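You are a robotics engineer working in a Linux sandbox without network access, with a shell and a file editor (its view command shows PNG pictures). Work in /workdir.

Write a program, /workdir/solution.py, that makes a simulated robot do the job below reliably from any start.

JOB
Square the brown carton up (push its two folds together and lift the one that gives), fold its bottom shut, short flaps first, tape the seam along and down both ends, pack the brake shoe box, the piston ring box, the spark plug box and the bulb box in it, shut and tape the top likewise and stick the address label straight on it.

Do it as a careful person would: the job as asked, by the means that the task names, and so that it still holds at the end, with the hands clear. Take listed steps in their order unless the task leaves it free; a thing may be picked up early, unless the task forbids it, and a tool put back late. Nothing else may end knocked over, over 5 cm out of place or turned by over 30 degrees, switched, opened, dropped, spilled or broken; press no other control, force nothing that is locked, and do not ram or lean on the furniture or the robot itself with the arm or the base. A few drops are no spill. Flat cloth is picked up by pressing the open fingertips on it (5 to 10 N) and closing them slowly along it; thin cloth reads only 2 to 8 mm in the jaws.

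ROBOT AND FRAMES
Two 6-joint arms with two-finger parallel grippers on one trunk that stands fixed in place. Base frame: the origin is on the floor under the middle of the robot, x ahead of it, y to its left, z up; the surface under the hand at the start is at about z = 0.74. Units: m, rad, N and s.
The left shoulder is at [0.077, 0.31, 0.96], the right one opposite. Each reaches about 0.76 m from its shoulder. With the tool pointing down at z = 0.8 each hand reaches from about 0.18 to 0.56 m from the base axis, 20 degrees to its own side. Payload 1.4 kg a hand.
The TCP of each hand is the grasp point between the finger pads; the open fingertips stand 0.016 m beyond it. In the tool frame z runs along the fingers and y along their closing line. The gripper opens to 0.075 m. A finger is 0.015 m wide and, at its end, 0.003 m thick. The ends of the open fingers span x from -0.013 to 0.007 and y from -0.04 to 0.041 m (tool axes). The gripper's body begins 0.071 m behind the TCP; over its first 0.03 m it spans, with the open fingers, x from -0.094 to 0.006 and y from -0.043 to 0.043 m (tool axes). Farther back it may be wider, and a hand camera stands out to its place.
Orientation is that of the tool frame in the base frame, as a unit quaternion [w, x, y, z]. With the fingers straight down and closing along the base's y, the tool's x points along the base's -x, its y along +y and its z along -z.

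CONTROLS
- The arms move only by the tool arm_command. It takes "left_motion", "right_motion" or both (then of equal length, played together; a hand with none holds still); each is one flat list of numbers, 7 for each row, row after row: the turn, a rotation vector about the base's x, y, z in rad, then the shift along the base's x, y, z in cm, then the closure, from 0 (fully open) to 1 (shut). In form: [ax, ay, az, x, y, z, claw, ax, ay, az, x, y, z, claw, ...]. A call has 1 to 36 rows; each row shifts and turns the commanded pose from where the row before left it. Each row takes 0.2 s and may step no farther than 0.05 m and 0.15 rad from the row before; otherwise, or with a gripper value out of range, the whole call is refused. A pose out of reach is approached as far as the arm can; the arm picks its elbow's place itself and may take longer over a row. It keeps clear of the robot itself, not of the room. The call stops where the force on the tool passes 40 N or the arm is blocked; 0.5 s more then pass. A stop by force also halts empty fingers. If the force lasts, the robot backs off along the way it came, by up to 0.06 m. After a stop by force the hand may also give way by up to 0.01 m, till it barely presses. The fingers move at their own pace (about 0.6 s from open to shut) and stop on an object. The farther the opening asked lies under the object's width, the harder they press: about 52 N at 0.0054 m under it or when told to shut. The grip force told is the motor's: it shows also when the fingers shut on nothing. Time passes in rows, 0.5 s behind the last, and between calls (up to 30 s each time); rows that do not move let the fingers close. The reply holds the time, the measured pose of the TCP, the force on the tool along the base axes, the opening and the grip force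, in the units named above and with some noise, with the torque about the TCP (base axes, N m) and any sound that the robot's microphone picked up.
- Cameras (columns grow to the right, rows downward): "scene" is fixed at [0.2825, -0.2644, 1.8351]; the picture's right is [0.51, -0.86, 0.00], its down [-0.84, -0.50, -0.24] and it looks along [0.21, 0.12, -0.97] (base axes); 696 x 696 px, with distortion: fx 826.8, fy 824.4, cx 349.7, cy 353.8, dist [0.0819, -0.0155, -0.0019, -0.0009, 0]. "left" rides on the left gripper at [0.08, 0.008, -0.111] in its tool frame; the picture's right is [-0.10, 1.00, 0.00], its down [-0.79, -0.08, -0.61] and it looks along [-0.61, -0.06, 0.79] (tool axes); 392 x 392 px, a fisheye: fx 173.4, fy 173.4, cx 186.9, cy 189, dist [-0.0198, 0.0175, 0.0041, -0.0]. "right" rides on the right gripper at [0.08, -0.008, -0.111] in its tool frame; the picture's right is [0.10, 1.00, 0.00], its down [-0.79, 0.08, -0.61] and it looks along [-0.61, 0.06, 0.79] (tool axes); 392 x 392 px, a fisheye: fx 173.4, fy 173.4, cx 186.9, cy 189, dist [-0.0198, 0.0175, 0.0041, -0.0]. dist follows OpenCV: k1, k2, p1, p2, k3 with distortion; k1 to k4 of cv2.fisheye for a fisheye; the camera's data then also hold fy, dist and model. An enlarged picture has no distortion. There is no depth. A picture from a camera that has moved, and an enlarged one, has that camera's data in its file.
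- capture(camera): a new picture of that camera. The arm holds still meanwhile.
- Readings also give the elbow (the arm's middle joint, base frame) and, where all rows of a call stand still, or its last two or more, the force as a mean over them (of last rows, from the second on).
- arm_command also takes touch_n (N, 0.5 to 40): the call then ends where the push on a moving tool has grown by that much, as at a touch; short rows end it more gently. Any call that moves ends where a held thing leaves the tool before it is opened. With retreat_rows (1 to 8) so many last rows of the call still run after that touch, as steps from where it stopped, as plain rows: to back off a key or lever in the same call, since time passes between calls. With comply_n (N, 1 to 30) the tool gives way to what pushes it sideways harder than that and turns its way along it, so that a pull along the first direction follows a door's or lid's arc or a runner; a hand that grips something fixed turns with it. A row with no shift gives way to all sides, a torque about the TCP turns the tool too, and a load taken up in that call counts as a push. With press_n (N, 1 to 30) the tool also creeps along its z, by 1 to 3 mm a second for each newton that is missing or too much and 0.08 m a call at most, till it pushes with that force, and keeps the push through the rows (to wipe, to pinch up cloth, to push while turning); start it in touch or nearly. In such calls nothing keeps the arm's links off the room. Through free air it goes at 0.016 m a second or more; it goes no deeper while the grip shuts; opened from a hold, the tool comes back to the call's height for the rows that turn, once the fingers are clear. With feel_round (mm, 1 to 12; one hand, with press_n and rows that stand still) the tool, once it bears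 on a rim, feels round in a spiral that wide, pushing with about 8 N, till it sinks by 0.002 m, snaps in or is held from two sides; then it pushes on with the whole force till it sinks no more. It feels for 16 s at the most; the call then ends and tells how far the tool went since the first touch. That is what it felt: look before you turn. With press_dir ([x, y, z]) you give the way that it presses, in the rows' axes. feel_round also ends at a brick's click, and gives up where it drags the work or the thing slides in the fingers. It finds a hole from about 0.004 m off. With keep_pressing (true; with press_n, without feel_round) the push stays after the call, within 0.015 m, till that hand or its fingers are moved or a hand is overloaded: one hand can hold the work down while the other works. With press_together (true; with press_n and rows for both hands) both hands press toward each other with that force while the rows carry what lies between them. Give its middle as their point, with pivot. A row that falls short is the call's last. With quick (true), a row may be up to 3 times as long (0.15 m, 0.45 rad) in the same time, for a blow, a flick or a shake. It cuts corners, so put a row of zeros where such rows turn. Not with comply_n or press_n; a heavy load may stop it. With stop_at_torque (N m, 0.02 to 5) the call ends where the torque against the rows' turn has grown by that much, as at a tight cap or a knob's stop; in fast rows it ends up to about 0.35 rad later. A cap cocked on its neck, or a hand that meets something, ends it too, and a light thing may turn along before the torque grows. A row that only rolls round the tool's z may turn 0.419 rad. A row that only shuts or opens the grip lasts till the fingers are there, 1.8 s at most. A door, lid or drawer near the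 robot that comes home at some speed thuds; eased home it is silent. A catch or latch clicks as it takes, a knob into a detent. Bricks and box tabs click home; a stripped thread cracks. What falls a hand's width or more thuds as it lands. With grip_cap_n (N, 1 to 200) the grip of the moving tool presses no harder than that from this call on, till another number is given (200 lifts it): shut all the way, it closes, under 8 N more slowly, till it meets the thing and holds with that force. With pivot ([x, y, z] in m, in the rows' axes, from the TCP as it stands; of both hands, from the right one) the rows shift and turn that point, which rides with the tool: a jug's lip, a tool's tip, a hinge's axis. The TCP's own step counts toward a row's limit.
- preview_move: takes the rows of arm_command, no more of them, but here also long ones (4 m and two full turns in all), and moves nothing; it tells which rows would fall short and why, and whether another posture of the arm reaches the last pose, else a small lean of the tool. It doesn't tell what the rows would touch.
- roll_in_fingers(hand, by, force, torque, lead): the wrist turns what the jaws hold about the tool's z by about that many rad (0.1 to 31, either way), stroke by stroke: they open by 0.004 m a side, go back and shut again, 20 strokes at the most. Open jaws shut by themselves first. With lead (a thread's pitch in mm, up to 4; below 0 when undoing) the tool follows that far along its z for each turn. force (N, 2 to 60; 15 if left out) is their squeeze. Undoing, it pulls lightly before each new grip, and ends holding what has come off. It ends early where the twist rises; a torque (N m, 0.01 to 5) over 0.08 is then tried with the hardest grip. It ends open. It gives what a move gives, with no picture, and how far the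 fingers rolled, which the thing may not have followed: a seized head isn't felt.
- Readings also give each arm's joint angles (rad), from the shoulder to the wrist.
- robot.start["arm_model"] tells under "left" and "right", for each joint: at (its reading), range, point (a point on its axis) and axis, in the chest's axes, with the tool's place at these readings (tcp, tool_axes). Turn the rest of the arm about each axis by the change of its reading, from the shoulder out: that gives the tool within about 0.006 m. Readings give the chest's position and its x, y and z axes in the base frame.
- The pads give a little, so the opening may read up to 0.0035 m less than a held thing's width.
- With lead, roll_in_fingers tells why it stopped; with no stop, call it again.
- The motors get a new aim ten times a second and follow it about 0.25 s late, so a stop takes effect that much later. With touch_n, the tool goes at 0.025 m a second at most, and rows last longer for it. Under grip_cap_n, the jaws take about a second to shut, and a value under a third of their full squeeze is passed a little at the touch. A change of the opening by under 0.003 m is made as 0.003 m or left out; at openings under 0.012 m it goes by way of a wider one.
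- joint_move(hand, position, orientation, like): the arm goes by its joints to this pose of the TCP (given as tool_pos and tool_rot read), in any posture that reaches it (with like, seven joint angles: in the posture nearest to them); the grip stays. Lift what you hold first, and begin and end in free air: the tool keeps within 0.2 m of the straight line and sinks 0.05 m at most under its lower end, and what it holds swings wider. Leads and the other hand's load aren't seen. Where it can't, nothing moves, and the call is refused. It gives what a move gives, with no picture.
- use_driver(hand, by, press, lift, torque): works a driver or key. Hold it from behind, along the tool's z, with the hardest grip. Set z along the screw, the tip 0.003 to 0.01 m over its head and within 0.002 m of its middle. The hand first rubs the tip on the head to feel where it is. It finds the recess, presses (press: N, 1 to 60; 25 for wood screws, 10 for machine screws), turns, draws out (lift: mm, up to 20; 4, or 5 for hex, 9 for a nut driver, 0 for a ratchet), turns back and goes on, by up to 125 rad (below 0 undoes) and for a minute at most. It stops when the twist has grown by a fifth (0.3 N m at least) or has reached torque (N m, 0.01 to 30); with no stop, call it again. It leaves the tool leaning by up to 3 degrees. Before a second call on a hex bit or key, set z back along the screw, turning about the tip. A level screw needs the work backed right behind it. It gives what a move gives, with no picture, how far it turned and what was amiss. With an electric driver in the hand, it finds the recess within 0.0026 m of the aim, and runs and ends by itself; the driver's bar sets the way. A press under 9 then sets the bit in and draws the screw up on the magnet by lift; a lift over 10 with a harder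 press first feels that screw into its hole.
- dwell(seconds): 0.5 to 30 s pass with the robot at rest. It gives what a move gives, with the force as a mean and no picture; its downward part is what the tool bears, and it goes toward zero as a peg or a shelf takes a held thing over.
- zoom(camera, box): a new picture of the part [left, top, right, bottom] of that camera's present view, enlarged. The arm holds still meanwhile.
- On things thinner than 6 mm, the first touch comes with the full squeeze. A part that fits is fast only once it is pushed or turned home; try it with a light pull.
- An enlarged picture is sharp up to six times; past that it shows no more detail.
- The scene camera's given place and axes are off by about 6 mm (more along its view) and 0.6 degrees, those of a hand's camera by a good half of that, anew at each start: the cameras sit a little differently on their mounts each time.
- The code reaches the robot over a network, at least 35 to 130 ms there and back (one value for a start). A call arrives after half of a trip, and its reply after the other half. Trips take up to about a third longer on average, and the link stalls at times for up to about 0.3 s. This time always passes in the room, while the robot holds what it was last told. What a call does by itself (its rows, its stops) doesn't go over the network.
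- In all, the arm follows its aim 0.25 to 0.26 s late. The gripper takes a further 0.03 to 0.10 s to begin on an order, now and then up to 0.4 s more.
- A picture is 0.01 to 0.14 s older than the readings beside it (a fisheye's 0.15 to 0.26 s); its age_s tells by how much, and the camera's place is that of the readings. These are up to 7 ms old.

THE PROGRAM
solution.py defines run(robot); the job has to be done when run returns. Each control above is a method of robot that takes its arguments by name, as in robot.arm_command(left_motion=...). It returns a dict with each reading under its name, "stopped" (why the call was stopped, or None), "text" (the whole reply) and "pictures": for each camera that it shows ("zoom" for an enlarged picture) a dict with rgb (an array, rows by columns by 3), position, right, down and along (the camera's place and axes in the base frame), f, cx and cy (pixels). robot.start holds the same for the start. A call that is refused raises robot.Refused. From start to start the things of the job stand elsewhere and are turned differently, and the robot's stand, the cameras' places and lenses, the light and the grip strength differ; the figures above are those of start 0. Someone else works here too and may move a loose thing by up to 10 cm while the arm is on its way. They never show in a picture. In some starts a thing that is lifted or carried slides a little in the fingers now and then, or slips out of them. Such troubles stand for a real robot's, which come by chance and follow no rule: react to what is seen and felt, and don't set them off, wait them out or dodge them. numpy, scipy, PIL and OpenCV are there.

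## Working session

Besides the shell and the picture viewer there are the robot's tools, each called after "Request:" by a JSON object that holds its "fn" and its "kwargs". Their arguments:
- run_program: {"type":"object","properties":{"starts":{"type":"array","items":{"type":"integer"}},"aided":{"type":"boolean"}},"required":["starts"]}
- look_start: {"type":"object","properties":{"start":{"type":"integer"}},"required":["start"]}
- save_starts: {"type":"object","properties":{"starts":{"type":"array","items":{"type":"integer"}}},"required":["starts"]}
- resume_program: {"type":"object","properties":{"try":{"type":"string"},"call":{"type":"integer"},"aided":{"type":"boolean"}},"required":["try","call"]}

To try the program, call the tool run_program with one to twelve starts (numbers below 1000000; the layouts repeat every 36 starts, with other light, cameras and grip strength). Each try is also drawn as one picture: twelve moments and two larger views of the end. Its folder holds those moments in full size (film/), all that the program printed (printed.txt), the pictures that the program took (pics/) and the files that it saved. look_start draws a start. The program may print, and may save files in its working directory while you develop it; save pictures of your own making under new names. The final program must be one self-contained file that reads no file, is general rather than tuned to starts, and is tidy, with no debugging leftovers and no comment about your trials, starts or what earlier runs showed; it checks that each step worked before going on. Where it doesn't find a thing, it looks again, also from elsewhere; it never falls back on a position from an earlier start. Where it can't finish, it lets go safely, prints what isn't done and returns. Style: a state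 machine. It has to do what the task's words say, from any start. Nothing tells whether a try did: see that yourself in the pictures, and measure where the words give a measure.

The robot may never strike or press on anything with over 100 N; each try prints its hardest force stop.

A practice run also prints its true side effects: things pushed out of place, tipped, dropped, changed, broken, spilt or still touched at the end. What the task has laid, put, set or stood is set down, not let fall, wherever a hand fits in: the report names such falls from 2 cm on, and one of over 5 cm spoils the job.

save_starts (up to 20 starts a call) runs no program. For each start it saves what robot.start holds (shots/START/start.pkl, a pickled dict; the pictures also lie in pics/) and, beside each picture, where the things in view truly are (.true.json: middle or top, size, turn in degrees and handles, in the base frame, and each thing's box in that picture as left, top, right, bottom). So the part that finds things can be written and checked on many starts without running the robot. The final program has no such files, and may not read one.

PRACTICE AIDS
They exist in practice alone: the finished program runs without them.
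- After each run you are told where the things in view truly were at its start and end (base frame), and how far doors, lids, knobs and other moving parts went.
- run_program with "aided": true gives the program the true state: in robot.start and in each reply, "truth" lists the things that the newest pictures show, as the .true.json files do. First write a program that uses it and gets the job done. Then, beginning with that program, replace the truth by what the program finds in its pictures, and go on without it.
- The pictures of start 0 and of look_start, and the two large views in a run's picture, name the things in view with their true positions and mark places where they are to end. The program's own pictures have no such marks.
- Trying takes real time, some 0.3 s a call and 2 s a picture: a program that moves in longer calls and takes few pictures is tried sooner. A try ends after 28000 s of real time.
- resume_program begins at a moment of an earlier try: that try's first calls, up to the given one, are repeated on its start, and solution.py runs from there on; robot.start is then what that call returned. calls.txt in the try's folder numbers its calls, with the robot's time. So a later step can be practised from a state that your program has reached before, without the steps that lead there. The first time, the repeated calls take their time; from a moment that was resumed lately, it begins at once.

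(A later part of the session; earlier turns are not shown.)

```bash
cd /workdir; cat job.py
```

```text
from plan import *

# --------------------------------------------------------------------------
# The job
# --------------------------------------------------------------------------
CREASE_SETS = 8               # seconds for which a crease is held bent
PACKING_TILTS = (12, 20)
SIDE_STEPS = vec(0, 14, -14, 28, -28, 42, -42) / 1000
SQUEEZE_LEANS = ((30, -10), (24, -16), (35, -4), (18, -6))
WEIGHTS = {'brake shoe box': 2.5, 'piston ring box': 0.5, 'spark plug box': 0.5, 'bulb box': 0.3}


class Job:
    """A state machine: each state is a method that does one step, checks it and names the next state."""

    def __init__(self, arms, eye):
        self.arms, self.eye = arms, eye
        self.left, self.right = self.hands = arms.hands
        self.state = 'survey'
        self.things = {}              # what stands on the table beside the carton, by name
        self.carton = None
        self.edges = None             # the table's near and left edge
        self.gun_home = None
        self.packed = {}
        self.setbacks = 0             # in the present state
        self.strokes = 0              # of tape, two to a seam
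        self.aside = 0.0              # how far beside the seam the roller has to be aimed

    # ---- shared ----------------------------------------------------------
    def others(self, *but):
        return [block for name, block in self.things.items() if name not in but]

    def obstacles(self, *but):
        return self.others(*but) + (self.carton.blocks() if self.carton else [])

    def park(self, *hands):
        for hand in hands or self.hands:
            rest = Aim(vec(0.22, 0.5 * hand.side, 1.0), tool(50 * hand.side, 30), hand.aim.grip)
            if norm(hand.point() - rest.point) > 0.03:
                self.arms.travel(hand, rest, self.obstacles())

    def look(self):
        """Parks the hands and looks at the carton."""
        self.park()
        self.carton = self.eye.carton(self.carton)
        return self.carton

    def approach(self, aims_for):
        """Brings the hands to their aims beside the carton, and again if it has been moved meanwhile."""
        for _ in range(3):
            before = self.carton
            for hand, aim in zip(self.hands, aims_for(before)):
                if aim is not None:
                    self.arms.travel(hand, aim.but(push=ZERO), self.obstacles())
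            if not self.eye.moved(before):
                return before
            self.look()
        raise Trouble('the carton does not stay in its place')

    def spot(self, x, y):
        """A place near this one where the carton can turn clear of the table's edge and the label."""
        def cost(xy):
            gap = min(self.things[name].distance(vec(*xy, self.things[name].centre[2])) for name in ('label', 'feeder'))
            return norm(xy - (x, y)) + 3 * max(0, 0.18 - gap)

        least = min(max(self.edges[0] + 0.1, x - 0.025), x)
        return min((vec(u, v) for u in np.linspace(least, x, 4) for v in np.linspace(y - 0.05, y, 6)), key=cost)

    def work_pose(self, upright):
        x = np.clip(self.edges[0] + 0.105, 0.385, 0.45)
        y = np.interp(x, (0.41, 0.45), (-0.075, -0.04) if upright else (-0.11, -0.06))
        return self.spot(x, y), 19 if upright else np.interp(x, (0.41, 0.45), (15, 18))

    # ---- items -----------------------------------------------------------
    def pick(self, hand, name, choose):
        """Takes an item with the grasp that choose gives for it."""
        for _ in range(3):
            item = self.things[name]
            grasp = choose(item)
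            self.arms.travel(hand, grasp.pick.by(0.055 * Z), self.obstacles())
            self.arms.settle(hand)
            self.things[name] = self.eye.item_below(hand, name, item)
            shift = self.things[name].centre - item.centre
            if norm(shift) < 0.02 and abs(wrap(bearing(self.things[name].R[:, 0]) - bearing(item.R[:, 0]), 180)) < 10:
                break
        else:
            raise Trouble('the %s does not stay in its place' % name)
        self.arms.go(hand, grasp.pick.by(shift + 0.03 * Z), grasp.pick.by(shift), speed=0.06)
        self.arms.settle(hand)
        self.arms.grip(hand, SHUT, grip_cap_n=25)
        hand.trim = 0 * hand.trim
        self.check_held(hand, name, grasp.width)
        del self.things[name]
        hand.load, hand.carried = (WEIGHTS[name], ZERO), grasp.balls()
        self.arms.shift(hand, 0.07 * Z)
        self.check_held(hand, name, grasp.width)
        return grasp

    def check_held(self, hand, name, width):
        if abs(hand.width - width) > 0.009:
            raise Trouble('the %s is not in the %s hand' % (name, hand.name))

    def set_down(self, hand, name, grasp, aim):
        """Lowers the held item until it stands, and lets go of it."""
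        self.check_held(hand, name, grasp.width)
        self.arms.go(hand, aim.by(0.012 * Z, grip=SHUT), speed=0.08)
        self.arms.learn(hand)
        self.arms.go(hand, aim.but(grip=SHUT, push=-(2 + hand.load[0]) * Z), speed=0.03, hold=1)
        height = hand.point(ZERO)[2] - aim.point[2]
        hand.load, hand.carried = (0.0, ZERO), NOTHING
        self.arms.go(hand, aim.by(height * Z, grip=closure(grasp.width + 0.009)), hold=3)
        hand.trim = 0 * hand.trim
        return height

    def shelf(self, hand, name, item):
        """The best grasp of an item, with a free place where the hand can put it for the left hand to take."""
        blocks, (near, left) = self.others(name), self.edges
        flat = self.carton.blocks()
        if hand is self.left:
            places = [(vec(x, y, TABLE), blocks + flat) for x in np.arange(near + 0.06, 0.58, 0.025)
                      for y in np.arange(0.155, left - 0.04, 0.025)]
        else:
            places = [(self.carton.c + k * self.carton.a + 2 * CARD * Z, blocks) for k in (0.06, 0.02)]
        options = []
        for (point, near_by), swing in product(places, (0, 20, -20, 40, -40)):
            way = point - self.left.base
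            there = lying(point, bearing(way) + swing, item.size, point[2])
            rim = there.centre + (np.array(list(product((-0.5, 0, 0.5), (-0.5, 0.5), (0,)))) * item.size) @ there.R.T
            gap = min(block.distance(rim).min() for block in near_by)
            if gap > 0.015 and rim[:, 0].min() > near + 0.01 and rim[:, 1].max() < left - 0.01:
                options.append((abs(norm(way[:2]) - 0.36) + abs(swing) / 400 + 3 * max(0, 0.045 - gap)
                                - 0.4 * point[1], there))
        options = [there for _, there in sorted(options, key=lambda pair: pair[0])[:40]]
        best = (-np.inf, None, None)
        for merit, grasp in grasps(hand, item, blocks, range(0, 56, 9), (0, 12, -12), (0, -0.3))[:30]:
            if merit < best[0]:
                break
            for rank, (there, half) in enumerate(product(options, (0, 180))):
                aim = grasp.at(there.centre, bearing(there.R[:, 0]) + half, there.centre[2] - item.size[2] / 2)
                if merit - rank / 200 > best[0] and ease(hand, [aim, aim.by(0.07 * Z)], blocks) > 0.4:
                    best = merit - rank / 200, grasp, (aim, there)
        return best

    def packing_grasps(self, name, item):
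        return grasps(self.left, item, self.others(name), PACKING_TILTS)

    def shelve(self, name):
        """Moves an item to the left, or on to the flat carton first if only the right hand reaches it."""
        plans = {hand: self.shelf(hand, name, self.things[name]) for hand in self.hands
                 if hand is self.left or self.things[name].centre[1] < 0.15 and isinstance(self.carton, Tube)
                 and self.things[name].centre[2] - self.things[name].size[2] / 2 < TABLE + CARD}
        hand = max(plans, key=lambda hand: plans[hand][0] - 0.45 * (hand is self.right))
        first = self.things[name]

        def choose(item):
            if item is not first:
                plans[hand] = self.shelf(hand, name, item)
            if plans[hand][1] is None:
                raise Trouble('the %s is out of reach' % name)
            return plans[hand][1]

        self.park(hand.other)
        grasp = self.pick(hand, name, choose)
        aim, there = plans[hand][2]
        self.arms.travel(hand, aim.by(0.06 * Z, grip=SHUT), self.obstacles())
        self.set_down(hand, name, grasp, aim)
        self.things[name] = there
        self.arms.shift(hand, 0.07 * Z)

    # ---- the gun ---------------------------------------------------------
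    def lift_gun(self, grip):
        hand = self.right
        for _ in range(3):
            gun = self.things['gun']
            if ease(hand, [on_handle(gun, grip)]) < 0.15:
                return False
            self.arms.travel(hand, on_handle(gun, grip).by(0.06 * Z), self.obstacles())
            self.arms.settle(hand)
            self.things['gun'] = self.eye.gun(gun)
            if norm(on_handle(self.things['gun'], grip).point - on_handle(gun, grip).point) < 0.02:
                break
        aim = on_handle(self.things['gun'], grip)
        self.arms.go(hand, aim.by(0.04 * Z), aim, speed=0.06)
        self.arms.settle(hand)
        self.arms.grip(hand, SHUT, grip_cap_n=200)
        hand.trim = 0 * hand.trim
        self.check_held(hand, 'tape gun', HANDLE_WIDTH)
        del self.things['gun']
        hand.load = 3.5, grip.T @ (0.03 * X - HANDLE)
        hand.carried = np.array([[*(grip.T @ (centre - HANDLE)), radius] for centre, radius in GUN_BALLS])
        self.arms.shift(hand, 0.06 * Z)
        self.check_held(hand, 'tape gun', HANDLE_WIDTH)
        return True

    def lay_gun(self, gun, grip):
        hand, aim = self.right, on_handle(gun, grip).but(grip=SHUT)
        self.arms.travel(hand, aim.by(0.05 * Z), self.obstacles())
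        self.arms.settle(hand)
        self.arms.go(hand, aim, speed=0.04)
        hand.load, hand.carried = (0.0, ZERO), NOTHING
        self.arms.go(hand, aim, hold=1)
        self.arms.grip(hand, closure(0.06))
        hand.trim = 0 * hand.trim
        self.things['gun'] = gun
        self.arms.shift(hand, 0.07 * Z)

    def take_gun(self):
        """The grip for taping can be had only where the gun lies turned to the left."""
        for _ in range(3):
            if self.lift_gun(TAPE_GRIP):
                return
            self.carry_gun(GUN_REST)
        raise Trouble('the tape gun cannot be taken for taping')

    def carry_gun(self, there):
        def merit(grip):
            aims = [on_handle(gun, grip).by(up * Z) for gun in (self.things['gun'], there) for up in (0, 0.06)]
            return min(ease(self.right, aims), 0.7)

        grip = max(CARRY_GRIPS, key=merit)
        if not self.lift_gun(grip):
            raise Trouble('the tape gun is out of reach')
        self.lay_gun(there, grip)

    # ---- states ----------------------------------------------------------
    def survey(self):
        self.park()
        self.edges, self.things, self.carton = self.eye.survey()
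        self.arms.travel(self.right, Aim(vec(0.35, -0.55, 0.92), tool(-30, 20), OPEN), self.obstacles())
        self.things['gun'] = self.gun_home = self.eye.gun(None)
        return 'clear'

    def clear(self):
        """Makes room for the carton, and brings each item to where it can be taken for packing."""
        for _ in range(9):
            self.park()
            self.things.update(self.eye.items(ITEMS, self.things))
            amiss = [name for name in ITEMS if self.in_the_way(self.things[name])
                     or max([merit for merit, _ in self.packing_grasps(name, self.things[name])], default=0) < 0.2]
            if not amiss:
                return 'square'
            self.shelve(min(amiss, key=lambda name: norm(self.things[name].centre - self.left.base)))
        raise Trouble('the items cannot be put in order')

    @staticmethod
    def in_the_way(item):
        return item.centre[1] - abs(item.R[1, :2]) @ item.size[:2] / 2 < 0.1

    def open_up(self, tube, stance, leans):
        """Squeezes the folds and lifts the right one; tells whether the carton has opened."""
        arms, first = self.arms, max(8, tube.angle)

        def press(*steps, **options):
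            pairs = [squeeze(tube, angle, force, leans, stance) for angle, force in steps]
            arms.move(*map(list, zip(*pairs)), **{'speed': 0.05, **options})
            return norm(self.left.point() - self.right.point())

        def beside(out, up, push):
            return [aim.by(out * hand.side * tube.a + up * Z, push=push * Z)
                    for hand, aim in zip(self.hands, squeeze(tube, tube.angle, 0, leans, stance))]

        arms.move(*beside(0.02, 0.02, 0))
        arms.move(*beside(0.02, 0, -2), speed=0.035, hold=1)
        press((tube.angle, 0), (tube.angle, 8), speed=0.025, hold=1)
        if tube.angle > 25:
            return True
        before = press((first, 12), hold=1)
        press((first, 21), hold=2)
        if before - press((first + 8, 20), (first + 28, 12), hold=1) > 0.009:
            return True
        press((first, 10), (tube.angle, 6), speed=0.04)
        arms.move(*beside(0.02, 0.01, 0), speed=0.05)
        return False

    def square(self):
        """Opens the carton between two fingertips, carries it to its place and bends it on till it stays open."""
        arms, tube = self.arms, self.look()
        if abs(tube.angle - 90) < 8:
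            return 'stand'
        goal = Tube((np.clip(self.edges[0] + 0.12, 0.42, 0.47), -0.2), 0, 70)
        leans = SQUEEZE_LEANS[self.setbacks % len(SQUEEZE_LEANS)]

        def merit(stance):
            aims = squeeze(tube, tube.angle, 18, leans, stance), squeeze(tube, 60, 8, (58, 0), stance)
            return (sum(min(ease(hand, both, self.others()), 0.7) for hand, both in zip(self.hands, zip(*aims)))
                    - abs(stance[0]) * 3 - abs(stance[1] - 6) / 150 - abs(stance[2] - 11) / 100)

        stance = max(product((0, 0.035, -0.035), (-8, 6, 16, 26, 35), (0, 11, 20, 28)), key=merit)
        tube = self.approach(lambda tube: [aim.by(0.02 * hand.side * tube.a + 0.06 * Z) for hand, aim
                                           in zip(self.hands, squeeze(tube, tube.angle, 0, leans, stance))])
        if not self.open_up(tube, stance, leans):
            raise Trouble('the carton does not open')
        left, right = squeeze(tube, 60, 8, (58, 0), stance)
        left_end, right_end = squeeze(goal, 60, 8, (58, 0), (stance[0], 6, 11))
        arms.move(left, right, speed=0.06, rate=20)
        arms.move([aim.by(0.012 * Z, push=aim.push * (1, 1, 0) + 2 * Z) for aim in (left, left_end)] + [left_end],
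                  [right.by(0.012 * Z), right_end.by(0.012 * Z), right_end], speed=0.06, rate=20)

        def wall(angle, push):
            return right_end.but(point=goal.fold(angle, 0.168) - 0.004 * (sin(angle) * goal.a + cos(angle) * Z), push=push)

        arms.go(self.right, *(wall(angle, 4 * unit(goal.a - Z)) for angle in (75, 90, 105, 115)), speed=0.06)
        arms.go(self.left, left_end.by(0.01 * goal.a + 0.005 * Z, push=ZERO), left_end.by(0.16 * goal.a + 0.1 * Z, push=ZERO))
        arms.go(self.right, wall(130, -2 * Z), wall(148, -2 * Z), speed=0.06)
        arms.wait(CREASE_SETS)
        arms.go(self.right, *(wall(angle, ZERO) for angle in (130, 115, 100, 85)), speed=0.05)
        arms.shift(self.right, 0.08 * Z - 0.05 * goal.a)
        self.carton = Tube(goal.c + 0.03 * goal.a, 0, 90)
        if abs(self.look().angle - 90) > 10:
            raise Trouble('the carton does not stay square')
        return 'stand'

    def roll(self, tube, box, far_end):
        """Stands a lying carton up by its near upper flap."""
        arms, hand = self.arms, self.left
        way = max(((40, 0.03), (40, 0), (30, 0), (45, 0.05)),
                  key=lambda way: min(ease(hand, roll_up(tube, box, far_end, *way)), 0.9) - way[1])

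        def before(tube):
            return roll_up(tube, box, far_end, *way)[0].by(-0.07 * tube.f, grip=closure(0.04))

        tube = self.approach(lambda tube: (before(tube), None))
        aims = roll_up(tube, box, far_end, *way)
        arms.go(hand, aims[0].but(grip=closure(0.04)), speed=0.08)
        arms.grip(hand, SHUT, grip_cap_n=200)
        if not 0.001 < hand.width < 0.007:
            raise Trouble('the flap is not in the hand')
        arms.go(hand, *aims[1:], speed=0.08, rate=25)
        self.carton = box
        arms.grip(hand, closure(0.03))
        arms.shift(hand, 0.02 * Z - 0.05 * hand.aim.R[:, 2])
        self.look()

    def stand(self):
        self.roll(self.carton, Box(*self.work_pose(False), UPSIDE_DOWN), WALL / 2 + FLAP)
        return 'short_flaps'

    def short_flaps(self):
        """Both hands fold the short flaps in at once, so that their pushes cancel."""
        arms = self.arms

        def both(box, angle, off=0.0, up=0.0):
            return [fold_short(box, hand.name, angle).by(off * hand.side * box.a + up * Z) for hand in self.hands]

        first = min(self.carton.angle['left'], self.carton.angle['right'], 60)
        box = self.approach(lambda box: both(box, first, 0.03, 0.04))
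        arms.move(*(aim.but(push=ZERO) for aim in both(box, first, 0.015)))
        arms.learn(*self.hands)
        arms.move(*(aim.but(push=ZERO) for aim in both(box, first)), speed=0.04)
        for angle in (15, 30, 50, 70, 90, 108) + ((122,) if not self.packed else ()):
            if angle > first:
                arms.move(*both(box, angle), speed=0.05)
                arms.learn(*self.hands)
        arms.wait(CREASE_SETS)
        for hand in self.hands:
            hand.trim = 0 * hand.trim
        arms.move(*([fold_short(box, hand.name, angle).by(up * Z, push=ZERO) for angle, up in ((95, 0), (70, 0.015), (60, 0.07))]
                    for hand in self.hands), speed=0.08)
        box.angle.update(left=70, right=70)
        box = self.look()
        if min(box.angle['left'], box.angle['right']) < 45:
            raise Trouble('a short flap has sprung back')
        return 'long_flaps'

    def long_flaps(self):
        """The right hand keeps the short flaps down till the near flap covers them, then that flap till the far one is down."""
        arms, left, right = self.arms, self.left, self.right

        def before(box):
            aim = pinch_near(box, box.angle['near'])
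            return aim.by(-0.06 * aim.R[:, 2], grip=closure(0.04))

        box = self.approach(lambda box: (before(box), bar(box).by(0.07 * Z)))
        arms.go(left, pinch_near(box, box.angle['near']).but(grip=closure(0.04)), speed=0.08)
        arms.grip(left, SHUT, grip_cap_n=200)
        if not 0.001 < left.width < 0.007:
            raise Trouble('the near flap is not in the hand')
        arms.go(right, bar(box).but(push=-2 * Z), speed=0.04)

        def rolled(angle):
            return pinch_near(box, angle).but(push=-3 * Z, twist=0.6 * spring('near', angle) * box.a)

        arms.go(left, *(rolled(angle) for angle in (15, 35, 55) if angle > box.angle['near'] or angle == 55), rate=25)
        arms.go(right, right.aim.by(0.08 * Z, push=ZERO))
        arms.go(left, rolled(72), rate=25)
        box.angle.update(near=72, left=90, right=90)
        arms.travel(right, shove_near(box, 72).by(0.04 * Z, push=ZERO), self.obstacles())
        arms.go(right, shove_near(box, 72), speed=0.04)
        arms.go(left, left.aim.by(0.004 * Z, push=ZERO, twist=ZERO, grip=closure(0.016)), hold=2)
        arms.shift(left, -0.07 * left.aim.R[:, 2])
        arms.go(right, shove_near(box, 90).but(push=-18 * Z), speed=0.04)
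        if right.point()[2] > box.rim + 0.016:
            raise Trouble('the near flap does not go down')
        box.angle.update(near=90)
        first = min(box.angle['far'], 45)
        beyond = hook_far(box, first).by(0.035 * box.f, push=ZERO)
        arms.travel(left, beyond.by(0.05 * Z), self.obstacles(), beyond)
        for angle in (15, 30, 45, 60, 75):
            if angle > first:
                arms.go(left, hook_far(box, angle), speed=0.05)
                arms.learn(left)
        left.trim = 0 * left.trim
        arms.go(left, hold_seam(box), speed=0.04)
        arms.go(right, right.aim.by(0.05 * Z, push=ZERO))
        box.angle.update(far=90)
        self.park(right)
        self.carton = self.eye.carton(box)
        if min(self.carton.angle['near'], self.carton.angle['far']) < 75:
            raise Trouble('a long flap is not down')
        return 'tape'

    def roll_along(self, path, push):
        """Presses the roller on and rolls it; tells how often the tape ripped, and how early the roller touched."""
        arms, hand, hold = self.arms, self.right, self.left.aim
        away, first = -unit(push), path[0]
        arms.go(hand, first.by(0.035 * away), first.by(0.022 * away), speed=0.08)
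        arms.learn(hand)
        before = arms.rips
        arms.go(hand, first.by(-0.02 * away), speed=0.04)
        early = (hand.point(first.at) - first.point) @ away
        for aim in path:
            arms.move(hold.but(push=hold.push - push * (0.55, 0.55, 0)), aim.by(early * away, push=push), speed=0.04)
            if arms.rips == before and norm(aim.point - first.point) > 0.06:
                break
        arms.move(hold, [hand.aim.but(push=ZERO), hand.aim.by(0.035 * away, push=ZERO)], speed=0.08)
        print('  rips',arms.rips-before,'early %.3f'%early,gs(arms))
        self.check_held(hand, 'tape gun', HANDLE_WIDTH)
        return arms.rips - before, early

    def lay_tape(self, path, push, enough):
        """Tape comes off the roll only on the seam, so the roller tries further aside till it is heard all the way."""
        def beside(aside):
            return [aim.by(aside * self.carton.f) for aim in path]

        for aside in self.aside + SIDE_STEPS:
            rips, early = self.roll_along(beside(aside), push)
            if rips:
                break
        else:
            raise Trouble('the tape does not take')
        self.aside = aside
        for nudged in (aside + 0.006, aside - 0.006):
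            if rips < enough:
                rips, early = self.roll_along(beside(nudged), push)
                self.aside = nudged if rips >= enough else aside
        return early

    def stroke(self):
        """Tapes up the right end, and along the seam to past its middle."""
        arms, hand, box = self.arms, self.right, self.carton
        wall = -OUTSIDE[1] / 2 - ROLLER_RADIUS
        arms.travel(hand, roller(box, wall - 0.04, -0.066, -60), self.obstacles())
        wall -= self.lay_tape([roller(box, wall, height, -60).by(0.008 * box.f) for height in np.linspace(-0.066, 0, 8)],
                              7 * box.a, 3)
        arms.go(hand, roller(box, wall - 0.025, 0.045, -50), speed=0.08, rate=25)
        self.lay_tape([roller(box, wall + along, ROLLER_RADIUS, -40) for along in np.linspace(0.03, 0.165, 8)], -7 * Z, 5)
        arms.go(hand, roller(box, 0.022, 0.064, -40), roller(box, -0.19, 0.064, -40))

    def tape(self):
        """One stroke of the gun, while the left hand holds the lid."""
        arms, left = self.arms, self.left
        if left.aim.push[2] == 0:
            hold = hold_seam(self.approach(lambda box: (hold_seam(box).by(0.03 * Z), None)))
            arms.go(left, hold.but(push=ZERO), hold, speed=0.08)
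        hold = left.aim
        self.take_gun()
        self.carton = self.eye.carton(self.carton)
        self.stroke()
        self.lay_gun(GUN_REST, TAPE_GRIP)
        arms.go(left, hold.but(push=ZERO), hold.by(0.05 * Z, push=ZERO))
        if not self.eye.taped(self.look()):
            raise Trouble('the tape is not on the seam')
        self.strokes += 1
        return {1: 'turn', 2: 'tip', 3: 'turn', 4: 'label'}[self.strokes]

    def turn_to(self, xy, yaw):
        """Turns and shifts the shut carton between the hands."""
        arms = self.arms
        for _ in range(6):
            turn = wrap(yaw - self.carton.yaw + 60) - 60
            if abs(turn) < 5 and norm(self.carton.c[:2] - xy) < 0.018:
                self.carton = self.carton.moved(self.carton.c, wrap(self.carton.yaw, 180))
                return
            plan = []

            def beside(aim, height):
                return aim.by(height * Z - 0.025 * unit(aim.push), push=ZERO)

            def above(box):
                plan[:] = turning(self.hands, box, xy, wrap(yaw - box.yaw + 60) - 60, self.others())
                if plan[0] < -0.1:
                    raise Trouble('the corners of the carton are out of reach')
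                return beside(plan[1][0], 0.045), beside(plan[2][0], 0.045)

            self.approach(above)
            _, left, right, there = plan
            arms.move(beside(left[0], 0), beside(right[0], 0), speed=0.08)
            arms.move(left[0], right[0], speed=0.04)
            arms.move(left[1:], right[1:], speed=0.07, rate=25, hold=1)
            self.carton = there
            arms.move(*([beside(aims[-1], 0), beside(aims[-1], 0.045)] for aims in (left, right)), speed=0.08)
            self.look()
        raise Trouble('the carton does not turn')

    def tipping_spot(self):
        x = np.clip(self.edges[0] + 0.1, 0.41, 0.45)
        return self.spot(x, np.interp(x, (0.42, 0.45), (-0.11, -0.09)))

    def turn(self):
        """Brings the other end of the seam to the right."""
        xy, yaw = self.work_pose(True) if self.packed else (self.tipping_spot(), 5)
        self.turn_to(xy, 180 + yaw)
        return 'tape'

    def tip(self):
        """Tips the carton forward on to a long wall, its open end toward the robot."""
        arms = self.arms
        self.turn_to(self.tipping_spot(), 5)
        forward = min(0.065, 0.48 - self.carton.c[0])

        def beside(box, out, up):
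            return [tipping(hand, box, forward)[0].by(out * hand.side * box.a - 0.02 * box.f + up * Z) for hand in self.hands]

        box = self.approach(lambda box: beside(box, 0.04, 0.02))
        arms.move(*beside(box, 0.02, 0))
        arms.learn(*self.hands)
        paths = {hand: tipping(hand, box, forward) for hand in self.hands}
        arms.move(*(aims[0].by(0.012 * hand.side * box.a) for hand, aims in paths.items()), speed=0.04)
        held = [[aim.by(0.002 * hand.side * box.a, push=0.3 * Z - 5 * hand.side * box.a) for aim in aims]
                for hand, aims in paths.items()]
        arms.move(*(aims[0] for aims in held), speed=0.03)
        arms.move(*(aims[1:] for aims in held), speed=0.05, rate=25)
        self.carton = Tube(box.c + forward * box.f, box.yaw, 90, shut=True)
        arms.move(*([aims[-1], aims[-1].by(0.025 * hand.side * box.a + 0.02 * Z)] for hand, aims in paths.items()), speed=0.05)
        for hand in self.hands:
            hand.trim = 0 * hand.trim
        self.look()
        return 'right_up'

    def right_up(self):
        self.roll(self.carton, Box(*self.work_pose(True), UPRIGHT), OUTSIDE[2] / 2)
        return 'pack'

    def pack(self):
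        """Two items side by side, and the light ones on top of them."""
        hand, names = self.left, [name for name in ITEMS if name not in self.packed]
        if not names:
            return 'short_flaps'
        name = names[0]
        self.look()
        self.things.update(self.eye.items(names, self.things))

        def choose(item):
            rated = self.packing_grasps(name, item)
            if not rated:
                raise Trouble('the %s cannot be taken as it lies' % name)
            return max(rated, key=lambda pair: pair[0] + min(0.5, room(pair[1])[0]))[1]

        def room(grasp):
            return max((ease(hand, entry(grasp, self.carton, along, 0, TABLE + 2 * CARD), self.carton.blocks()), along)
                       for along in (-0.01, -0.02, -0.03, -0.04, -0.05))

        if not self.packing_grasps(name, self.things[name]):
            self.shelve(name)
            return 'pack'
        grasp = self.pick(hand, name, choose)
        box, along = self.carton, room(grasp)[1]
        row = -0.037 if len(self.packed) % 2 == 0 else 0.037
        below = [place for place in self.packed.values() if place[0] == row]
        along, under = below[0][1:] if below else (along, TABLE + 2 * CARD)
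        over, *down, aim = entry(grasp, box, along, row, under)
        self.arms.travel(hand, over, self.obstacles(), speed=0.15)
        self.check_held(hand, name, grasp.width)
        self.arms.learn(hand)
        self.arms.go(hand, *down, speed=0.08)
        height = self.set_down(hand, name, grasp, aim)
        self.packed[name] = row, along, under + height + grasp.size[2]
        self.arms.go(hand, *(step.but(grip=hand.aim.grip) for step in down[::-1] + [over]), speed=0.1)
        return 'pack'

    def label(self):
        return None
```

```bash
cd /workdir; cat vis.py; cat dev.py; cat exp.py; cat mk.sh last.sh lk.py
```

```text
from plan import *
from copy import copy

import cv2
from scipy.ndimage import map_coordinates
from scipy.optimize import least_squares

# --------------------------------------------------------------------------
# Pictures
# --------------------------------------------------------------------------
HUES = {    # direction and half width in degrees, least and most strength, in logs of red and blue over green
    'table': (-170, 40, 0.1, 0.42), 'card': (-60, 18, 0.19, 9), 'tape': (-70, 9, 0.72, 9), 'red': (-14, 13, 0.35, 9),
    'yellow': (-88, 9, 0.5, 9), 'green': (-143, 17, 0.42, 9), 'blue': (138, 24, 0.3, 9), 'white': (0, 180, 0, 0.14)}
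TABLE_TINT = vec(-0.22, 0, -0.05)
CORNERS = np.array(list(product((-0.5, 0.5), repeat=3)))
RIDGES = np.array([(i, j) for i in range(8) for j in range(i) if i ^ j in (1, 2, 4)])


def corners(block):
    return block.centre + (CORNERS * block.size) @ block.R.T


def sample(image, pixels, order=1, outside=0):
    return map_coordinates(image, (pixels[..., 1], pixels[..., 0]), order=order, cval=outside)


class Lens:
    """Where a camera stands and how it maps the room to pixels."""

    def __init__(self, picture):
        self.position = np.array(picture['position'], float)
        self.R = frame(picture['along'], np.array(picture['right']))
        self.focal, self.centre = vec(picture['f'], picture.get('fy', picture['f'])), vec(picture['cx'], picture['cy'])
        self.fisheye = picture.get('model') == 'fisheye'
        self.dist = vec(*picture.get('dist', ()), 0, 0, 0, 0, 0)[:5]

    def moved(self, turn, pivot, shift):
        lens = copy(self)
        lens.position, lens.R = pivot + shift + turn @ (self.position - pivot), turn @ self.R
        return lens

    def project(self, points):
        d = (points - self.position) @ self.R
        if self.fisheye:
            aside = np.linalg.norm(d[..., :2], axis=-1, keepdims=True) + 1e-12
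            angle = np.minimum(np.arctan2(aside, d[..., 2:]), 1.7)
            flat = d[..., :2] / aside * angle * np.polyval([*self.dist[3::-1], 1], angle ** 2)
        else:
            k1, k2, p1, p2, k3 = self.dist
            flat = d[..., :2] / np.maximum(d[..., 2:], 0.02)
            r2 = np.minimum((flat ** 2).sum(-1, keepdims=True), 1)
            flat = flat * (np.polyval([k3, k2, k1, 1], r2) + 2 * flat @ [[p2], [p1]]) + r2 * (p2, p1)
        return self.centre + self.focal * flat

    def scale(self, points):
        """Pixels to a metre at these points."""
        return self.focal[0] / np.linalg.norm(points - self.position, axis=-1)


class View:
    """A picture with its lens, its colours told apart, and the parts in which the robot hides the room."""

    def __init__(self, picture, tint=None):
        self.lens = Lens(picture)
        rgb = cv2.GaussianBlur(picture['rgb'].astype(np.float32), (0, 0), 0.7) + 3
        self.tint = self.table_tint(rgb) if tint is None else tint
        self.rgb = rgb * np.exp(-self.tint).astype(np.float32)
        red, green, blue = np.log(self.rgb).transpose(2, 0, 1)
        self.hue = np.degrees(np.arctan2(blue - green, red - green))
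        self.strength = np.hypot(red - green, blue - green)
        self.shape, self.masks = green.shape, {}
        self.hidden = (self.rgb.max(2) < 12).astype(np.uint8)

    def table_tint(self, rgb):
        """The camera's colour cast, told from the table."""
        pixels = self.lens.project(np.array(list(product(np.arange(0.3, 0.66, 0.01), np.arange(-0.6, 0.3, 0.01), [TABLE]))))
        logs = np.log(np.column_stack([sample(plane, pixels, 0, 1) for plane in rgb.transpose(2, 0, 1)]))
        tints = (logs - logs[:, 1:2] - TABLE_TINT)[logs[:, 1] > 3.5]
        tint = ZERO
        for reach in (0.15, 0.1, 0.07, 0.05):
            near = np.linalg.norm(tints - tint, axis=1) < reach
            tint = np.median(tints[near], axis=0) if near.sum() > 30 else tint
        return tint

    def mask(self, colour):
        if colour not in self.masks:
            hue, spread, least, most = HUES[colour]
            mask = (abs(wrap(self.hue - hue)) <= spread) & (self.strength >= least) & (self.strength < most)
            bright = 1.5 * np.median(self.rgb[..., 1][self.mask('table') > 0]) if colour == 'white' else 22
            self.masks[colour] = (mask & (self.rgb.max(2) > bright)).astype(np.float32)
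        return self.masks[colour]

    def shade(self, colour):
        """How much of a colour each pixel holds; unlike the mask it mixes evenly across an edge."""
        if colour == 'white':
            return self.rgb.min(2)
        hue = HUES[colour][0]
        return self.rgb @ np.float32((cos(hue), -cos(hue) - sin(hue), sin(hue)))

    def paint(self, image, points, value=1, lens=None):
        """Fills the convex hull of some points of the room."""
        pixels = np.clip((lens or self.lens).project(points), -2000, 2000)
        cv2.fillConvexPoly(image, cv2.convexHull(np.int32(16 * pixels)), value, shift=4)

    def cover(self, blocks, lens=None):
        image = np.zeros(self.shape, np.uint8)
        for block in blocks:
            ends = corners(block)[RIDGES]
            self.paint(image, np.linspace(ends[:, 0], ends[:, 1], 5 if self.lens.fisheye else 2).reshape(-1, 3), 1, lens)
        return image


class Outline:
    """Points on the outline of a thing in a view, and where the picture shows that outline to be."""

    def __init__(self, view, lens, blocks, colour, reach, before=()):
        owners, places, ways = [], [], []
        for index, block in enumerate(blocks):
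            facing = (lens.position - block.centre) @ block.R
            for i, j in RIDGES:
                middle, way = (CORNERS[i] + CORNERS[j]) / 2 * block.size, (CORNERS[i] - CORNERS[j]) * block.size
                seen = ((facing - middle) * np.sign(middle + 1e-9 * (CORNERS[i] + CORNERS[j])) > 0).sum()
                count = int(min(norm(way) * lens.scale(block.centre) / 4, 6 + norm(way) / 0.012))
                if count and seen == 1:
                    places += list(middle + np.linspace(-0.5, 0.5, 2 * count + 1)[1::2, None] * way)
                    owners, ways = owners + [index] * count, ways + [unit(block.R @ way)] * count
        self.owners, self.places = np.array(owners, int), np.reshape(places, (-1, 3))
        points = self.points(blocks)
        pixels = lens.project(points)
        along = lens.project(points + 0.001 * np.reshape(ways, (-1, 3))) - pixels
        normals = along[:, ::-1] * (1, -1) / (np.linalg.norm(along, axis=1, keepdims=True) + 1e-9)
        cover = view.cover(blocks, lens)
        ahead, behind = (sample(cover, pixels + side * 2 * normals, 0) for side in (1, -1))
        normals[ahead > 0] *= -1
        steps = np.arange(-reach - 2.5, reach + 3, 0.5)
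        lines = pixels[:, None] + steps[:, None] * normals[:, None]
        blind = sample(view.hidden | view.cover(before, lens), lines, 0, 1)
        shade, mask = sample(view.shade(colour), lines), sample(view.mask(colour), lines)
        falls = np.maximum(shade[:, 3:-5] - shade[:, 5:-3], 0)
        likely = mask[:, :-8] * (1 - 0.9 * mask[:, 8:]) * (1 - (blind[:, :-8] | blind[:, 8:]))
        low, peak, high = falls[:, :-2], falls[:, 1:-1], falls[:, 2:]
        worth = peak * likely[:, 1:-1] * (peak >= np.maximum(low, high))
        best = np.arange(len(worth)), np.argmax(worth * np.exp(-(steps[5:-5] / reach) ** 2 / 2), axis=1)
        offsets = steps[5:-5][best[1]] + (0.25 * (high - low) / (2 * peak - low - high + 1e-6))[best]
        wanted = (ahead != behind) & (blind[:, len(steps) // 2] == 0)
        found = wanted & (worth[best] > 0.3 * peak[best]) & (peak[best] > 3)
        self.wanted, self.offsets = wanted.sum(), offsets[found]
        self.owners, self.places, self.normals = self.owners[found], self.places[found], normals[found]
        self.pixels = pixels[found] + self.offsets[:, None] * self.normals

    def points(self, blocks):
        centres, axes = np.array([block.centre for block in blocks]), np.array([block.R for block in blocks])
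        return centres[self.owners] + np.einsum('nij,nj->ni', axes[self.owners], self.places)

    def errors(self, lens, blocks):
        return ((lens.project(self.points(blocks)) - self.pixels) * self.normals).sum(1)


def adjust(scene, start, spread, reaches):
    """Finds the numbers for which the outlines fit. For any numbers, scene gives a list of sightings:
    the view, its lens, a thing's blocks, its colour, and the blocks that hide it."""
    x = np.array(start, float)
    for reach in reaches:
        outlines = [Outline(view, lens, blocks, colour, reach, before) for view, lens, blocks, colour, before in scene(x)]

        def errors(trial):
            pixels = np.concatenate([outline.errors(*sighting[1:3]) for outline, sighting in zip(outlines, scene(trial))])
            soft = 0.25 * reach + 0.3
            return np.r_[soft * np.sign(pixels) * np.sqrt(np.log1p((pixels / soft) ** 2)), 2 * (trial - start) / spread]

        x = least_squares(errors, x, x_scale=spread, max_nfev=8, xtol=1e-3, ftol=1e-3).x
    return x, outlines
from job import *
import pickle,glob,os,sys,io,cv2
np.set_printoptions(precision=3,suppress=True,linewidth=170)
def print(*a):
    with open('out.txt','a') as f: f.write(' '.join(str(x).replace('array','').replace('np.float64','') for x in a)+'\n')
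def mm(v): return np.round(np.asarray(v)*1000).astype(int)
def project(pic,P):
    d=np.atleast_2d(P)-pic['position']; x=d@pic['right'];y=d@pic['down'];z=d@pic['along']
    m=pic.get('model'); fy=pic.get('fy',pic['f'])
    if m=='fisheye':
        r=np.hypot(x,y)+1e-12; t=np.arctan2(r,z); k=pic['dist']; td=t*(1+k[0]*t**2+k[1]*t**4+k[2]*t**6+k[3]*t**8); a,b=x/r*td,y/r*td
    else:
        a,b=x/z,y/z
        if m=='radial':
            k1,k2,p1,p2,k3=pic['dist']; r2=a*a+b*b; g=1+k1*r2+k2*r2*r2+k3*r2**3
            a,b=a*g+2*p1*a*b+p2*(r2+2*a*a),b*g+p1*(r2+2*b*b)+2*p2*a*b
    return np.column_stack([pic['cx']+pic['f']*a,pic['cy']+fy*b])
def _make(name):
    c=globals()[name]; return c.__new__(c)
class Pk(pickle.Pickler):
    def persistent_id(s,o):
        if type(o).__name__ in ('Aim','Block','Box','Tube','Grasp'): return (type(o).__name__,vars(o))
class Un(pickle.Unpickler):
    def persistent_load(s,p): o=_make(p[0]); o.__dict__.update(p[1]); return o
def records(f):
    with open(f,'rb') as fh:
        while fh.peek(1): yield Un(fh).load()
class Dev(Arms):
    def __init__(s,robot):
        s.errs=[]; s.T={}; s.n=0; s.cam=robot.start.get('pictures',{}).get('scene'); s.seen=[]; s.quiet=True; s.job=None; s.saved=None; s.eye_saved=None; s.watch=None
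        super().__init__(robot); s.n=0
        if s.clock>0:
            best=[]
            for f in sorted(glob.glob('/workdir/runs/*/log2.pkl'),key=lambda f:int(f[14:-9].split('_')[0]))[::-1][:40]:
                for e in records(f):
                    if abs(e['t']-s.clock)<31: best.append((np.abs(np.array(e['q'])-[h.q for h in s.hands]).max()+0.01*abs(e['t']-s.clock),-len(best),f,e))
            d,_,f,e=min(best); print('resumed',f[14:-9],e['n'],e['job']['state'],'dt %.2f d %.3f'%(e['t']-s.clock,d))
            s.T={**e['T'],**s.T}; s.saved=e['job']; s.n=e['n']; s.cam=e['cam']; s.eye_saved=e.get('eye')
            for h,d in zip(s.hands,e['h']): h.sent,h.sense,h.trim,h.load,h.aim,h.carried=d
    def read(s,r):
        s.n+=1
        if 'clock' in r: s.clock=r['clock']
        if 'left_force' in r: s.last=r
        for t in r.get('truth',[]): s.T[t['name'].replace('brown carton ','')]=t
        s.seen=[t['name'].replace('brown carton ','') for t in r.get('truth',[])]
        extra=[l for l in r.get('text','').split('\n') if 'sound' in l or 'heard' in l or 'thud' in l or 'out of reach' in l]
        if extra: print('  #%d'%s.n,*extra)
        return super().read(r)
    def log(s):
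        with open('log2.pkl','ab') as f:
            Pk(f).dump(dict(t=s.clock,n=s.n,T=s.T,seen=s.seen,job={k:v for k,v in vars(s.job).items() if k not in ('arms','eye','left','right','hands')},q=[h.q for h in s.hands],cam=s.cam and {k:v for k,v in s.cam.items() if k!='rgb'},
                eye=s.job.eye.memory(),h=[(h.sent,h.sense,h.trim,h.load,h.aim,h.carried) for h in s.hands]))
    def play(s,commands,**o):
        for h,c in commands.items():
            q=np.array([x[0] for x in c]); ov=np.maximum(JOINT_LOW-q,q-JOINT_HIGH).max(0)
            if ov.max()>0.03: print('  #%d !limit'%(s.n+1),h.name,np.round(np.degrees(np.maximum(ov,0))))
        try: super().play(commands,**o)
        finally:
            s.log()
            if not s.quiet: s.show(*commands)
    def F(s,h): return np.array(s.last[h.name+'_force'])
    def show(s,*hs):
        print('#%d'%s.n,*['%s%s e%s F%s%s'%(h.name[0],mm(h.point(h.aim.at)),mm(h.point(h.aim.at)-h.aim.point),np.round(s.F(h)).astype(int),' w%.1f'%(h.width*1000) if 0.0005<h.width<0.074 else '') for h in hs],s.watch(s) if s.watch else '')
    def snap(s,cam='scene'):
        p=s.read(s.robot.capture(camera=cam))['pictures'][cam]
        if cam=='scene': s.cam=p
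        s.log(); return p
    def wait(s,t): s.read(s.robot.dwell(seconds=t)); s.log()
    def look(s,P,half=0.2,cam='scene'):
        if cam=='scene':
            if s.cam is None: s.snap()
            c=s.cam
        else:
            h=getattr(s,cam); R=h.R; sg=h.side
            c=dict(position=h.point(vec(.08,.008*sg,-.111)),right=R@[-.1*sg,1,0],down=R@[-.79,-.08*sg,-.61],along=R@[-.61,-.06*sg,.79],f=173.4,cx=190,cy=190,model='fisheye',dist=[0,0,0,0])
        u,v=project(c,P)[0]; W=696 if cam=='scene' else 392
        a=min(W/2,half*c['f']/norm(np.array(P)-c['position'])); u=np.clip(u,a,W-a); v=np.clip(v,a,W-a)
        r=s.read(s.robot.zoom(camera=cam,box=[int(u-a),int(v-a),int(u+a),int(v+a)]))['pictures']['zoom']; s.log(); return r
def cpose(b):
    """middle of the front wall, carton axes (u,t,n), opening angle"""
    th=[b.T[n]['now'] if n!='back wall' else 180-b.T[n]['now'] for n in ('left wall','right wall','back wall') if n in b.seen] or [b.T['left wall']['now']]
    t=th[0]; e=vec(cos(t),0,sin(t)); m=vec(-sin(t),0,cos(t)); A=vec(-.12,0,.00175); B=A+.24*X
    M={'brown carton':('centre',0*X),'left wall':('centre',A+.085*e+.00175*m),'right wall':('centre',B+.085*e-.00175*m),'back wall':('centre',A+.17*e+.12*X+.00175*Z)}
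    for s,nm in ((-1,'bottom'),(1,'top')):
        M['front %s flap'%nm]=('pivot',s*.0507*Y); M['back %s flap'%nm]=('pivot',M['back wall'][1]+s*.0507*Y)
        for k in ('left','right'): M['%s %s flap'%(k,nm)]=('pivot',M[k+' wall'][1]+s*.0468*Y)
    ns=[n for n in M if n in b.seen]
    if len(ns)<3: ns=[n for n in M if n in b.T]
    P=np.array([M[n][1] for n in ns]); Q=np.array([b.T[n][M[n][0]] for n in ns])
    R=Rotation.align_vectors(Q-Q.mean(0),P-P.mean(0))[0].as_matrix()
    return Q.mean(0)-R@P.mean(0),R,t
def cmid(b):
    O,R,t=cpose(b); return O+R@vec(.085*cos(t),0,.00175+.085*sin(t)),R
def cs(b):
    O,R,t=cpose(b); return ' '.join(['C',str(mm(cmid(b)[0])),'y%.0f p%.0f'%(bearing(R[:,0])+90,np.degrees(np.arccos(np.clip(-R[2,1],-1,1))))+(' r%.0f'%np.degrees(np.arcsin(R[2,0])) if abs(R[2,0])>0.03 else '')+(' th%.0f'%t if abs(t-89)>3 else ''),' '.join('%s=%d%s'%(''.join(w[0] for w in n.split()[:2]),t['now'],'' if n in b.seen else '?') for n,t in sorted(b.T.items()) if 'flap' in n and abs(t['now'])>2.5 and not (b.job.strokes>0 and 'bottom' in n and t['now']>87))])
def true_carton(b,guess=None):
    O,R,t=cpose(b); c=cmid(b)[0]
    if abs(R[2,1])<0.7:
        f=R[:,1]*np.sign(R[0,1]); return Tube(O if R[2,2]>0 and t<80 or t>100 else c-(0.085*cos(t)*R[:,0]*np.sign(R[2,2])),bearing(f),t if t>2.5 else 0,b.job.strokes>0)
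    up='bottom' if R[2,1]<0 else 'top'; n=R[:,2]; want=heading(guess.yaw if guess else 0); sg=np.sign(n@want)
    yaw=bearing(n*sg); yaw=yaw if guess is None else guess.yaw+wrap(yaw-guess.yaw)
    B=Box(c,yaw,UPSIDE_DOWN if up=='bottom' else UPRIGHT)
    lr=('left','right') if R[:,0]@B.a<0 else ('right','left'); nf=('front','back') if sg>0 else ('back','front')
    for k,nm in zip(SIDES,lr+nf): B.angle[k]=b.T['%s %s flap'%(nm,up)]['now']
    return B
def true_block(t): return Block(t['centre'],t['size'],rot(Z,t['yaw']))
def true_label(b):
    t=b.T['address label']; return Block(t['centre'],LABEL,rot(Z,t['yaw']+90))
class Aided:
    def __init__(s,b): s.b=b
    def memory(s): return None
    def keep(s,what,pic,**k):
        b=s.b; pic=dict(pic); pic['rgb']=cv2.imencode('.png',pic['rgb'])[1]
        with open('looks.pkl','ab') as f: Pk(f).dump(dict(what=what,pic=pic,n=b.n,state=b.job.state,strokes=b.job.strokes,T=b.T,seen=b.seen,q=[h.q for h in b.hands],w=[h.width for h in b.hands],carried=[h.carried for h in b.hands],**k))
    def survey(s):
        b=s.b; c=b.snap(); s.keep('survey',c)
        xs=np.arange(0.19,1.0,0.002); ys=np.arange(-0.6,0.7,0.002); Xg,Yg=np.meshgrid(xs,ys,indexing='ij')
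        uv=project(c,np.column_stack([Xg.ravel(),Yg.ravel(),0*Xg.ravel()+0.74])).astype(np.float32)
        im=cv2.GaussianBlur(cv2.remap(c['rgb'],uv[:,0].reshape(Xg.shape),uv[:,1].reshape(Xg.shape),cv2.INTER_LINEAR).astype(float)+1,(0,0),1)
        teal=(im[...,1]/im[...,0]>1.15)&(im[...,1]>im[...,2]*0.9)&(im[...,1]>45)
        ne=xs[np.argmax(teal.sum(1)>40)]; le=ys[len(ys)-1-np.argmax(teal[(xs>ne)&(xs<ne+0.35)].sum(0)[::-1]>30)]
        l=true_label(b); things={n:true_block(b.T[n]) for n in ITEMS}
        things.update(label=l,feeder=lying(l.centre+0.026*l.R[:,0],bearing(l.R[:,0]),FEEDER),leaflet=Block((ne+0.55,l.centre[1]-0.33,0.87),(0.2,0.42,0.27)))
        print('edges %.3f %.3f'%(ne,le),cs(b))
        return (ne,le),things,true_carton(b)
    def items(s,names,things):
        s.keep('items',s.b.snap()); return {n:true_block(s.b.T[n]) for n in names}
    def item_below(s,hand,name,item):
        s.keep('item',s.b.snap(hand.name),name=name,hand=hand.name); return true_block(s.b.T[name])
    def gun(s,guess):
        s.keep('gun',s.b.snap('right'),guess=guess); g=s.b.T['red tape gun']
        if 'red tape gun' not in s.b.seen: print('  gun not seen')
        return lying(g['centre'],g['yaw'],GUN)
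    def carton(s,guess):
        b=s.b; p=b.look(guess.c*(1,1,0)+0.85*Z,0.3); r=true_carton(b,guess); s.keep('carton',p,guess=guess,true=r)
        print(' #%d'%b.n,cs(b),'d',mm(r.c-guess.c)[:2],'%.0f'%(r.yaw-guess.yaw)); return r
    def moved(s,guess):
        b=s.b; p=b.look(guess.c*(1,1,0)+0.85*Z,0.3); r=true_carton(b,guess); s.keep('moved',p,guess=guess,true=r)
        return norm(r.c-guess.c)>0.012 or abs(r.yaw-guess.yaw)>5
    def taped(s,box): return True
def start(robot,eye=None):
    b=Dev(robot); j=b.job=Job(b,(eye or Aided)(b))
    if b.saved: vars(j).update(b.saved)
    if b.eye_saved: vars(j.eye).update(b.eye_saved)
    return b,j
def steps(b,j,until=None,loud=()):
    import traceback
    try:
        while j.state and j.state!=until:
            print('==',j.state,'#%d'%b.n,'t%.0f'%b.clock); b.quiet=j.state not in loud; b.watch=cs; b.log()
            j.state=getattr(j,j.state)()
        b.log(); print('== end',j.state,'#%d'%b.n)
    except Trouble as e: print('#%d'%b.n,'TROUBLE',e,[f.lineno and f.name for f in traceback.extract_tb(e.__traceback__)][1:-2])
    except Exception: print('#%d'%b.n,traceback.format_exc()[-700:])
def gun_true(b):
    g=b.T['red tape gun']; G=b.right.R@TAPE_GRIP.T
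    a=unit(G@[-.093,-.018,0]); t=unit(np.array(g['handles'][0])-g['centre']); G=turned(np.cross(a,t))@G
    return np.array(g['centre']),G
def gs(b):
    B=true_carton(b,b.job.carton); c,G=gun_true(b); p=c+G@ROLLER-B.c-CARD*Z
    return 'roller %s lean %.0f side %.0f %.0f'%(mm([p@B.a,p@B.f,p[2]]),48-np.degrees(np.arctan2(-G[2,0],-G[:,0]@B.a)),np.degrees(np.arcsin(G[2,2])),np.degrees(np.arcsin(G[:,2]@B.a)))+('' if 'red tape gun' in b.seen else '(old)')
def run(robot):
    b,j=start(robot); e=j.eye; j.park(); j.edges,j.things,j.carton=e.survey()
    rng=np.random.default_rng(2); mid=(j.things['label'].centre+j.carton.c+j.things['brake shoe box'].centre)/3
    for h in b.hands:
        aims=[]
        while len(aims)<9:
            a=Aim(vec(rng.uniform(0.28,0.56),h.side*rng.uniform(-0.1,0.3),rng.uniform(0.87,0.98)),tool(rng.uniform(-90,90),rng.uniform(0,60),rng.uniform(-100,100)),0.5)
            if ease(h,[a],j.obstacles())>0.9 and h.gaps(h.angles(a),j.obstacles(),0.04)>0.06 and unit(a.R@[-.3,0,.95])@unit(mid-a.point+0.12*a.R[:,2])>0.9: aims.append(a)
        while aims:
            a=min(aims,key=lambda a:norm(h.angles(a)-h.q)); aims.remove(a)
            keep=lambda tag: e.keep('posture',b.snap(h.name),hand=h.name,sense=h.sense,tag=tag)
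            b.travel(h,a,j.obstacles()); keep('fresh'); b.wait(1); keep('still')
            d=np.radians(vec(3,2,2,6,6,6))*h.sense
            b.go(h,h.aim_at(h.angles(a)+d),a,free=2); b.wait(1); keep('back')
        j.park(h)
#!/bin/bash
# concatenates the given modules into solution.py
python3 - "$@" <<'P'
import sys,re
out=[]
for f in sys.argv[1:]:
    s=open(f).read()
    s=s.split("if __name__=='__main__':")[0]
    s=re.sub(r'^from (kin|lib|dev|vis|arm|job|eye|plan) import \*\n','',s,flags=re.M)
    out.append(s)
src='import json,time\n'+'\n'.join(out)
compile(src,'solution.py','exec')
open('solution.py','w').write(src)
P
#!/bin/bash
cd /workdir; d=$(ls -dt runs/* | head -1); echo $d $(tail -1 $d/calls.txt); grep -v "^ *$" $d/out.txt | python3 -c "
import sys,re
t=sys.stdin.read().replace('\n   C ',' C'); t=re.sub(r' +',' ',t); t=t.replace('[ ','[').replace('( ','(')
print('\n'.join(l[:400] for l in t.strip().split('\n')[-${3:-60}:]))"
rm -f tmp/a.png; f=$(ls $d/pics/*.png 2>/dev/null | grep -v '/000_' | tail -n ${4:-6}); [ -n "$f" ] && python3 montage.py ${1:-3} ${2:-500} tmp/a.png $f; true
"""lk.py RUN n n n : montage of recorded looks"""
import sys; sys.path.insert(0,'/workdir')
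from dev import *
from builtins import print
d=glob.glob('/workdir/runs/%s_*'%sys.argv[1])[0]; recs=list(records(d+'/looks.pkl')); want=[int(a) for a in sys.argv[2:]]
print([(r['n'],r['what'][:2]) for r in recs] if not want else '')
ims=[cv2.resize(cv2.imdecode(r['pic']['rgb'],1)[...,::-1],(600,600),interpolation=cv2.INTER_AREA) for r in recs if r['n'] in want]
if ims:
    while len(ims)%3 and len(ims)>3: ims.append(ims[0]*0)
    cv2.imwrite('/workdir/tmp/a.png',np.vstack([np.hstack(ims[i:i+3]) for i in range(0,len(ims),3)]))
```

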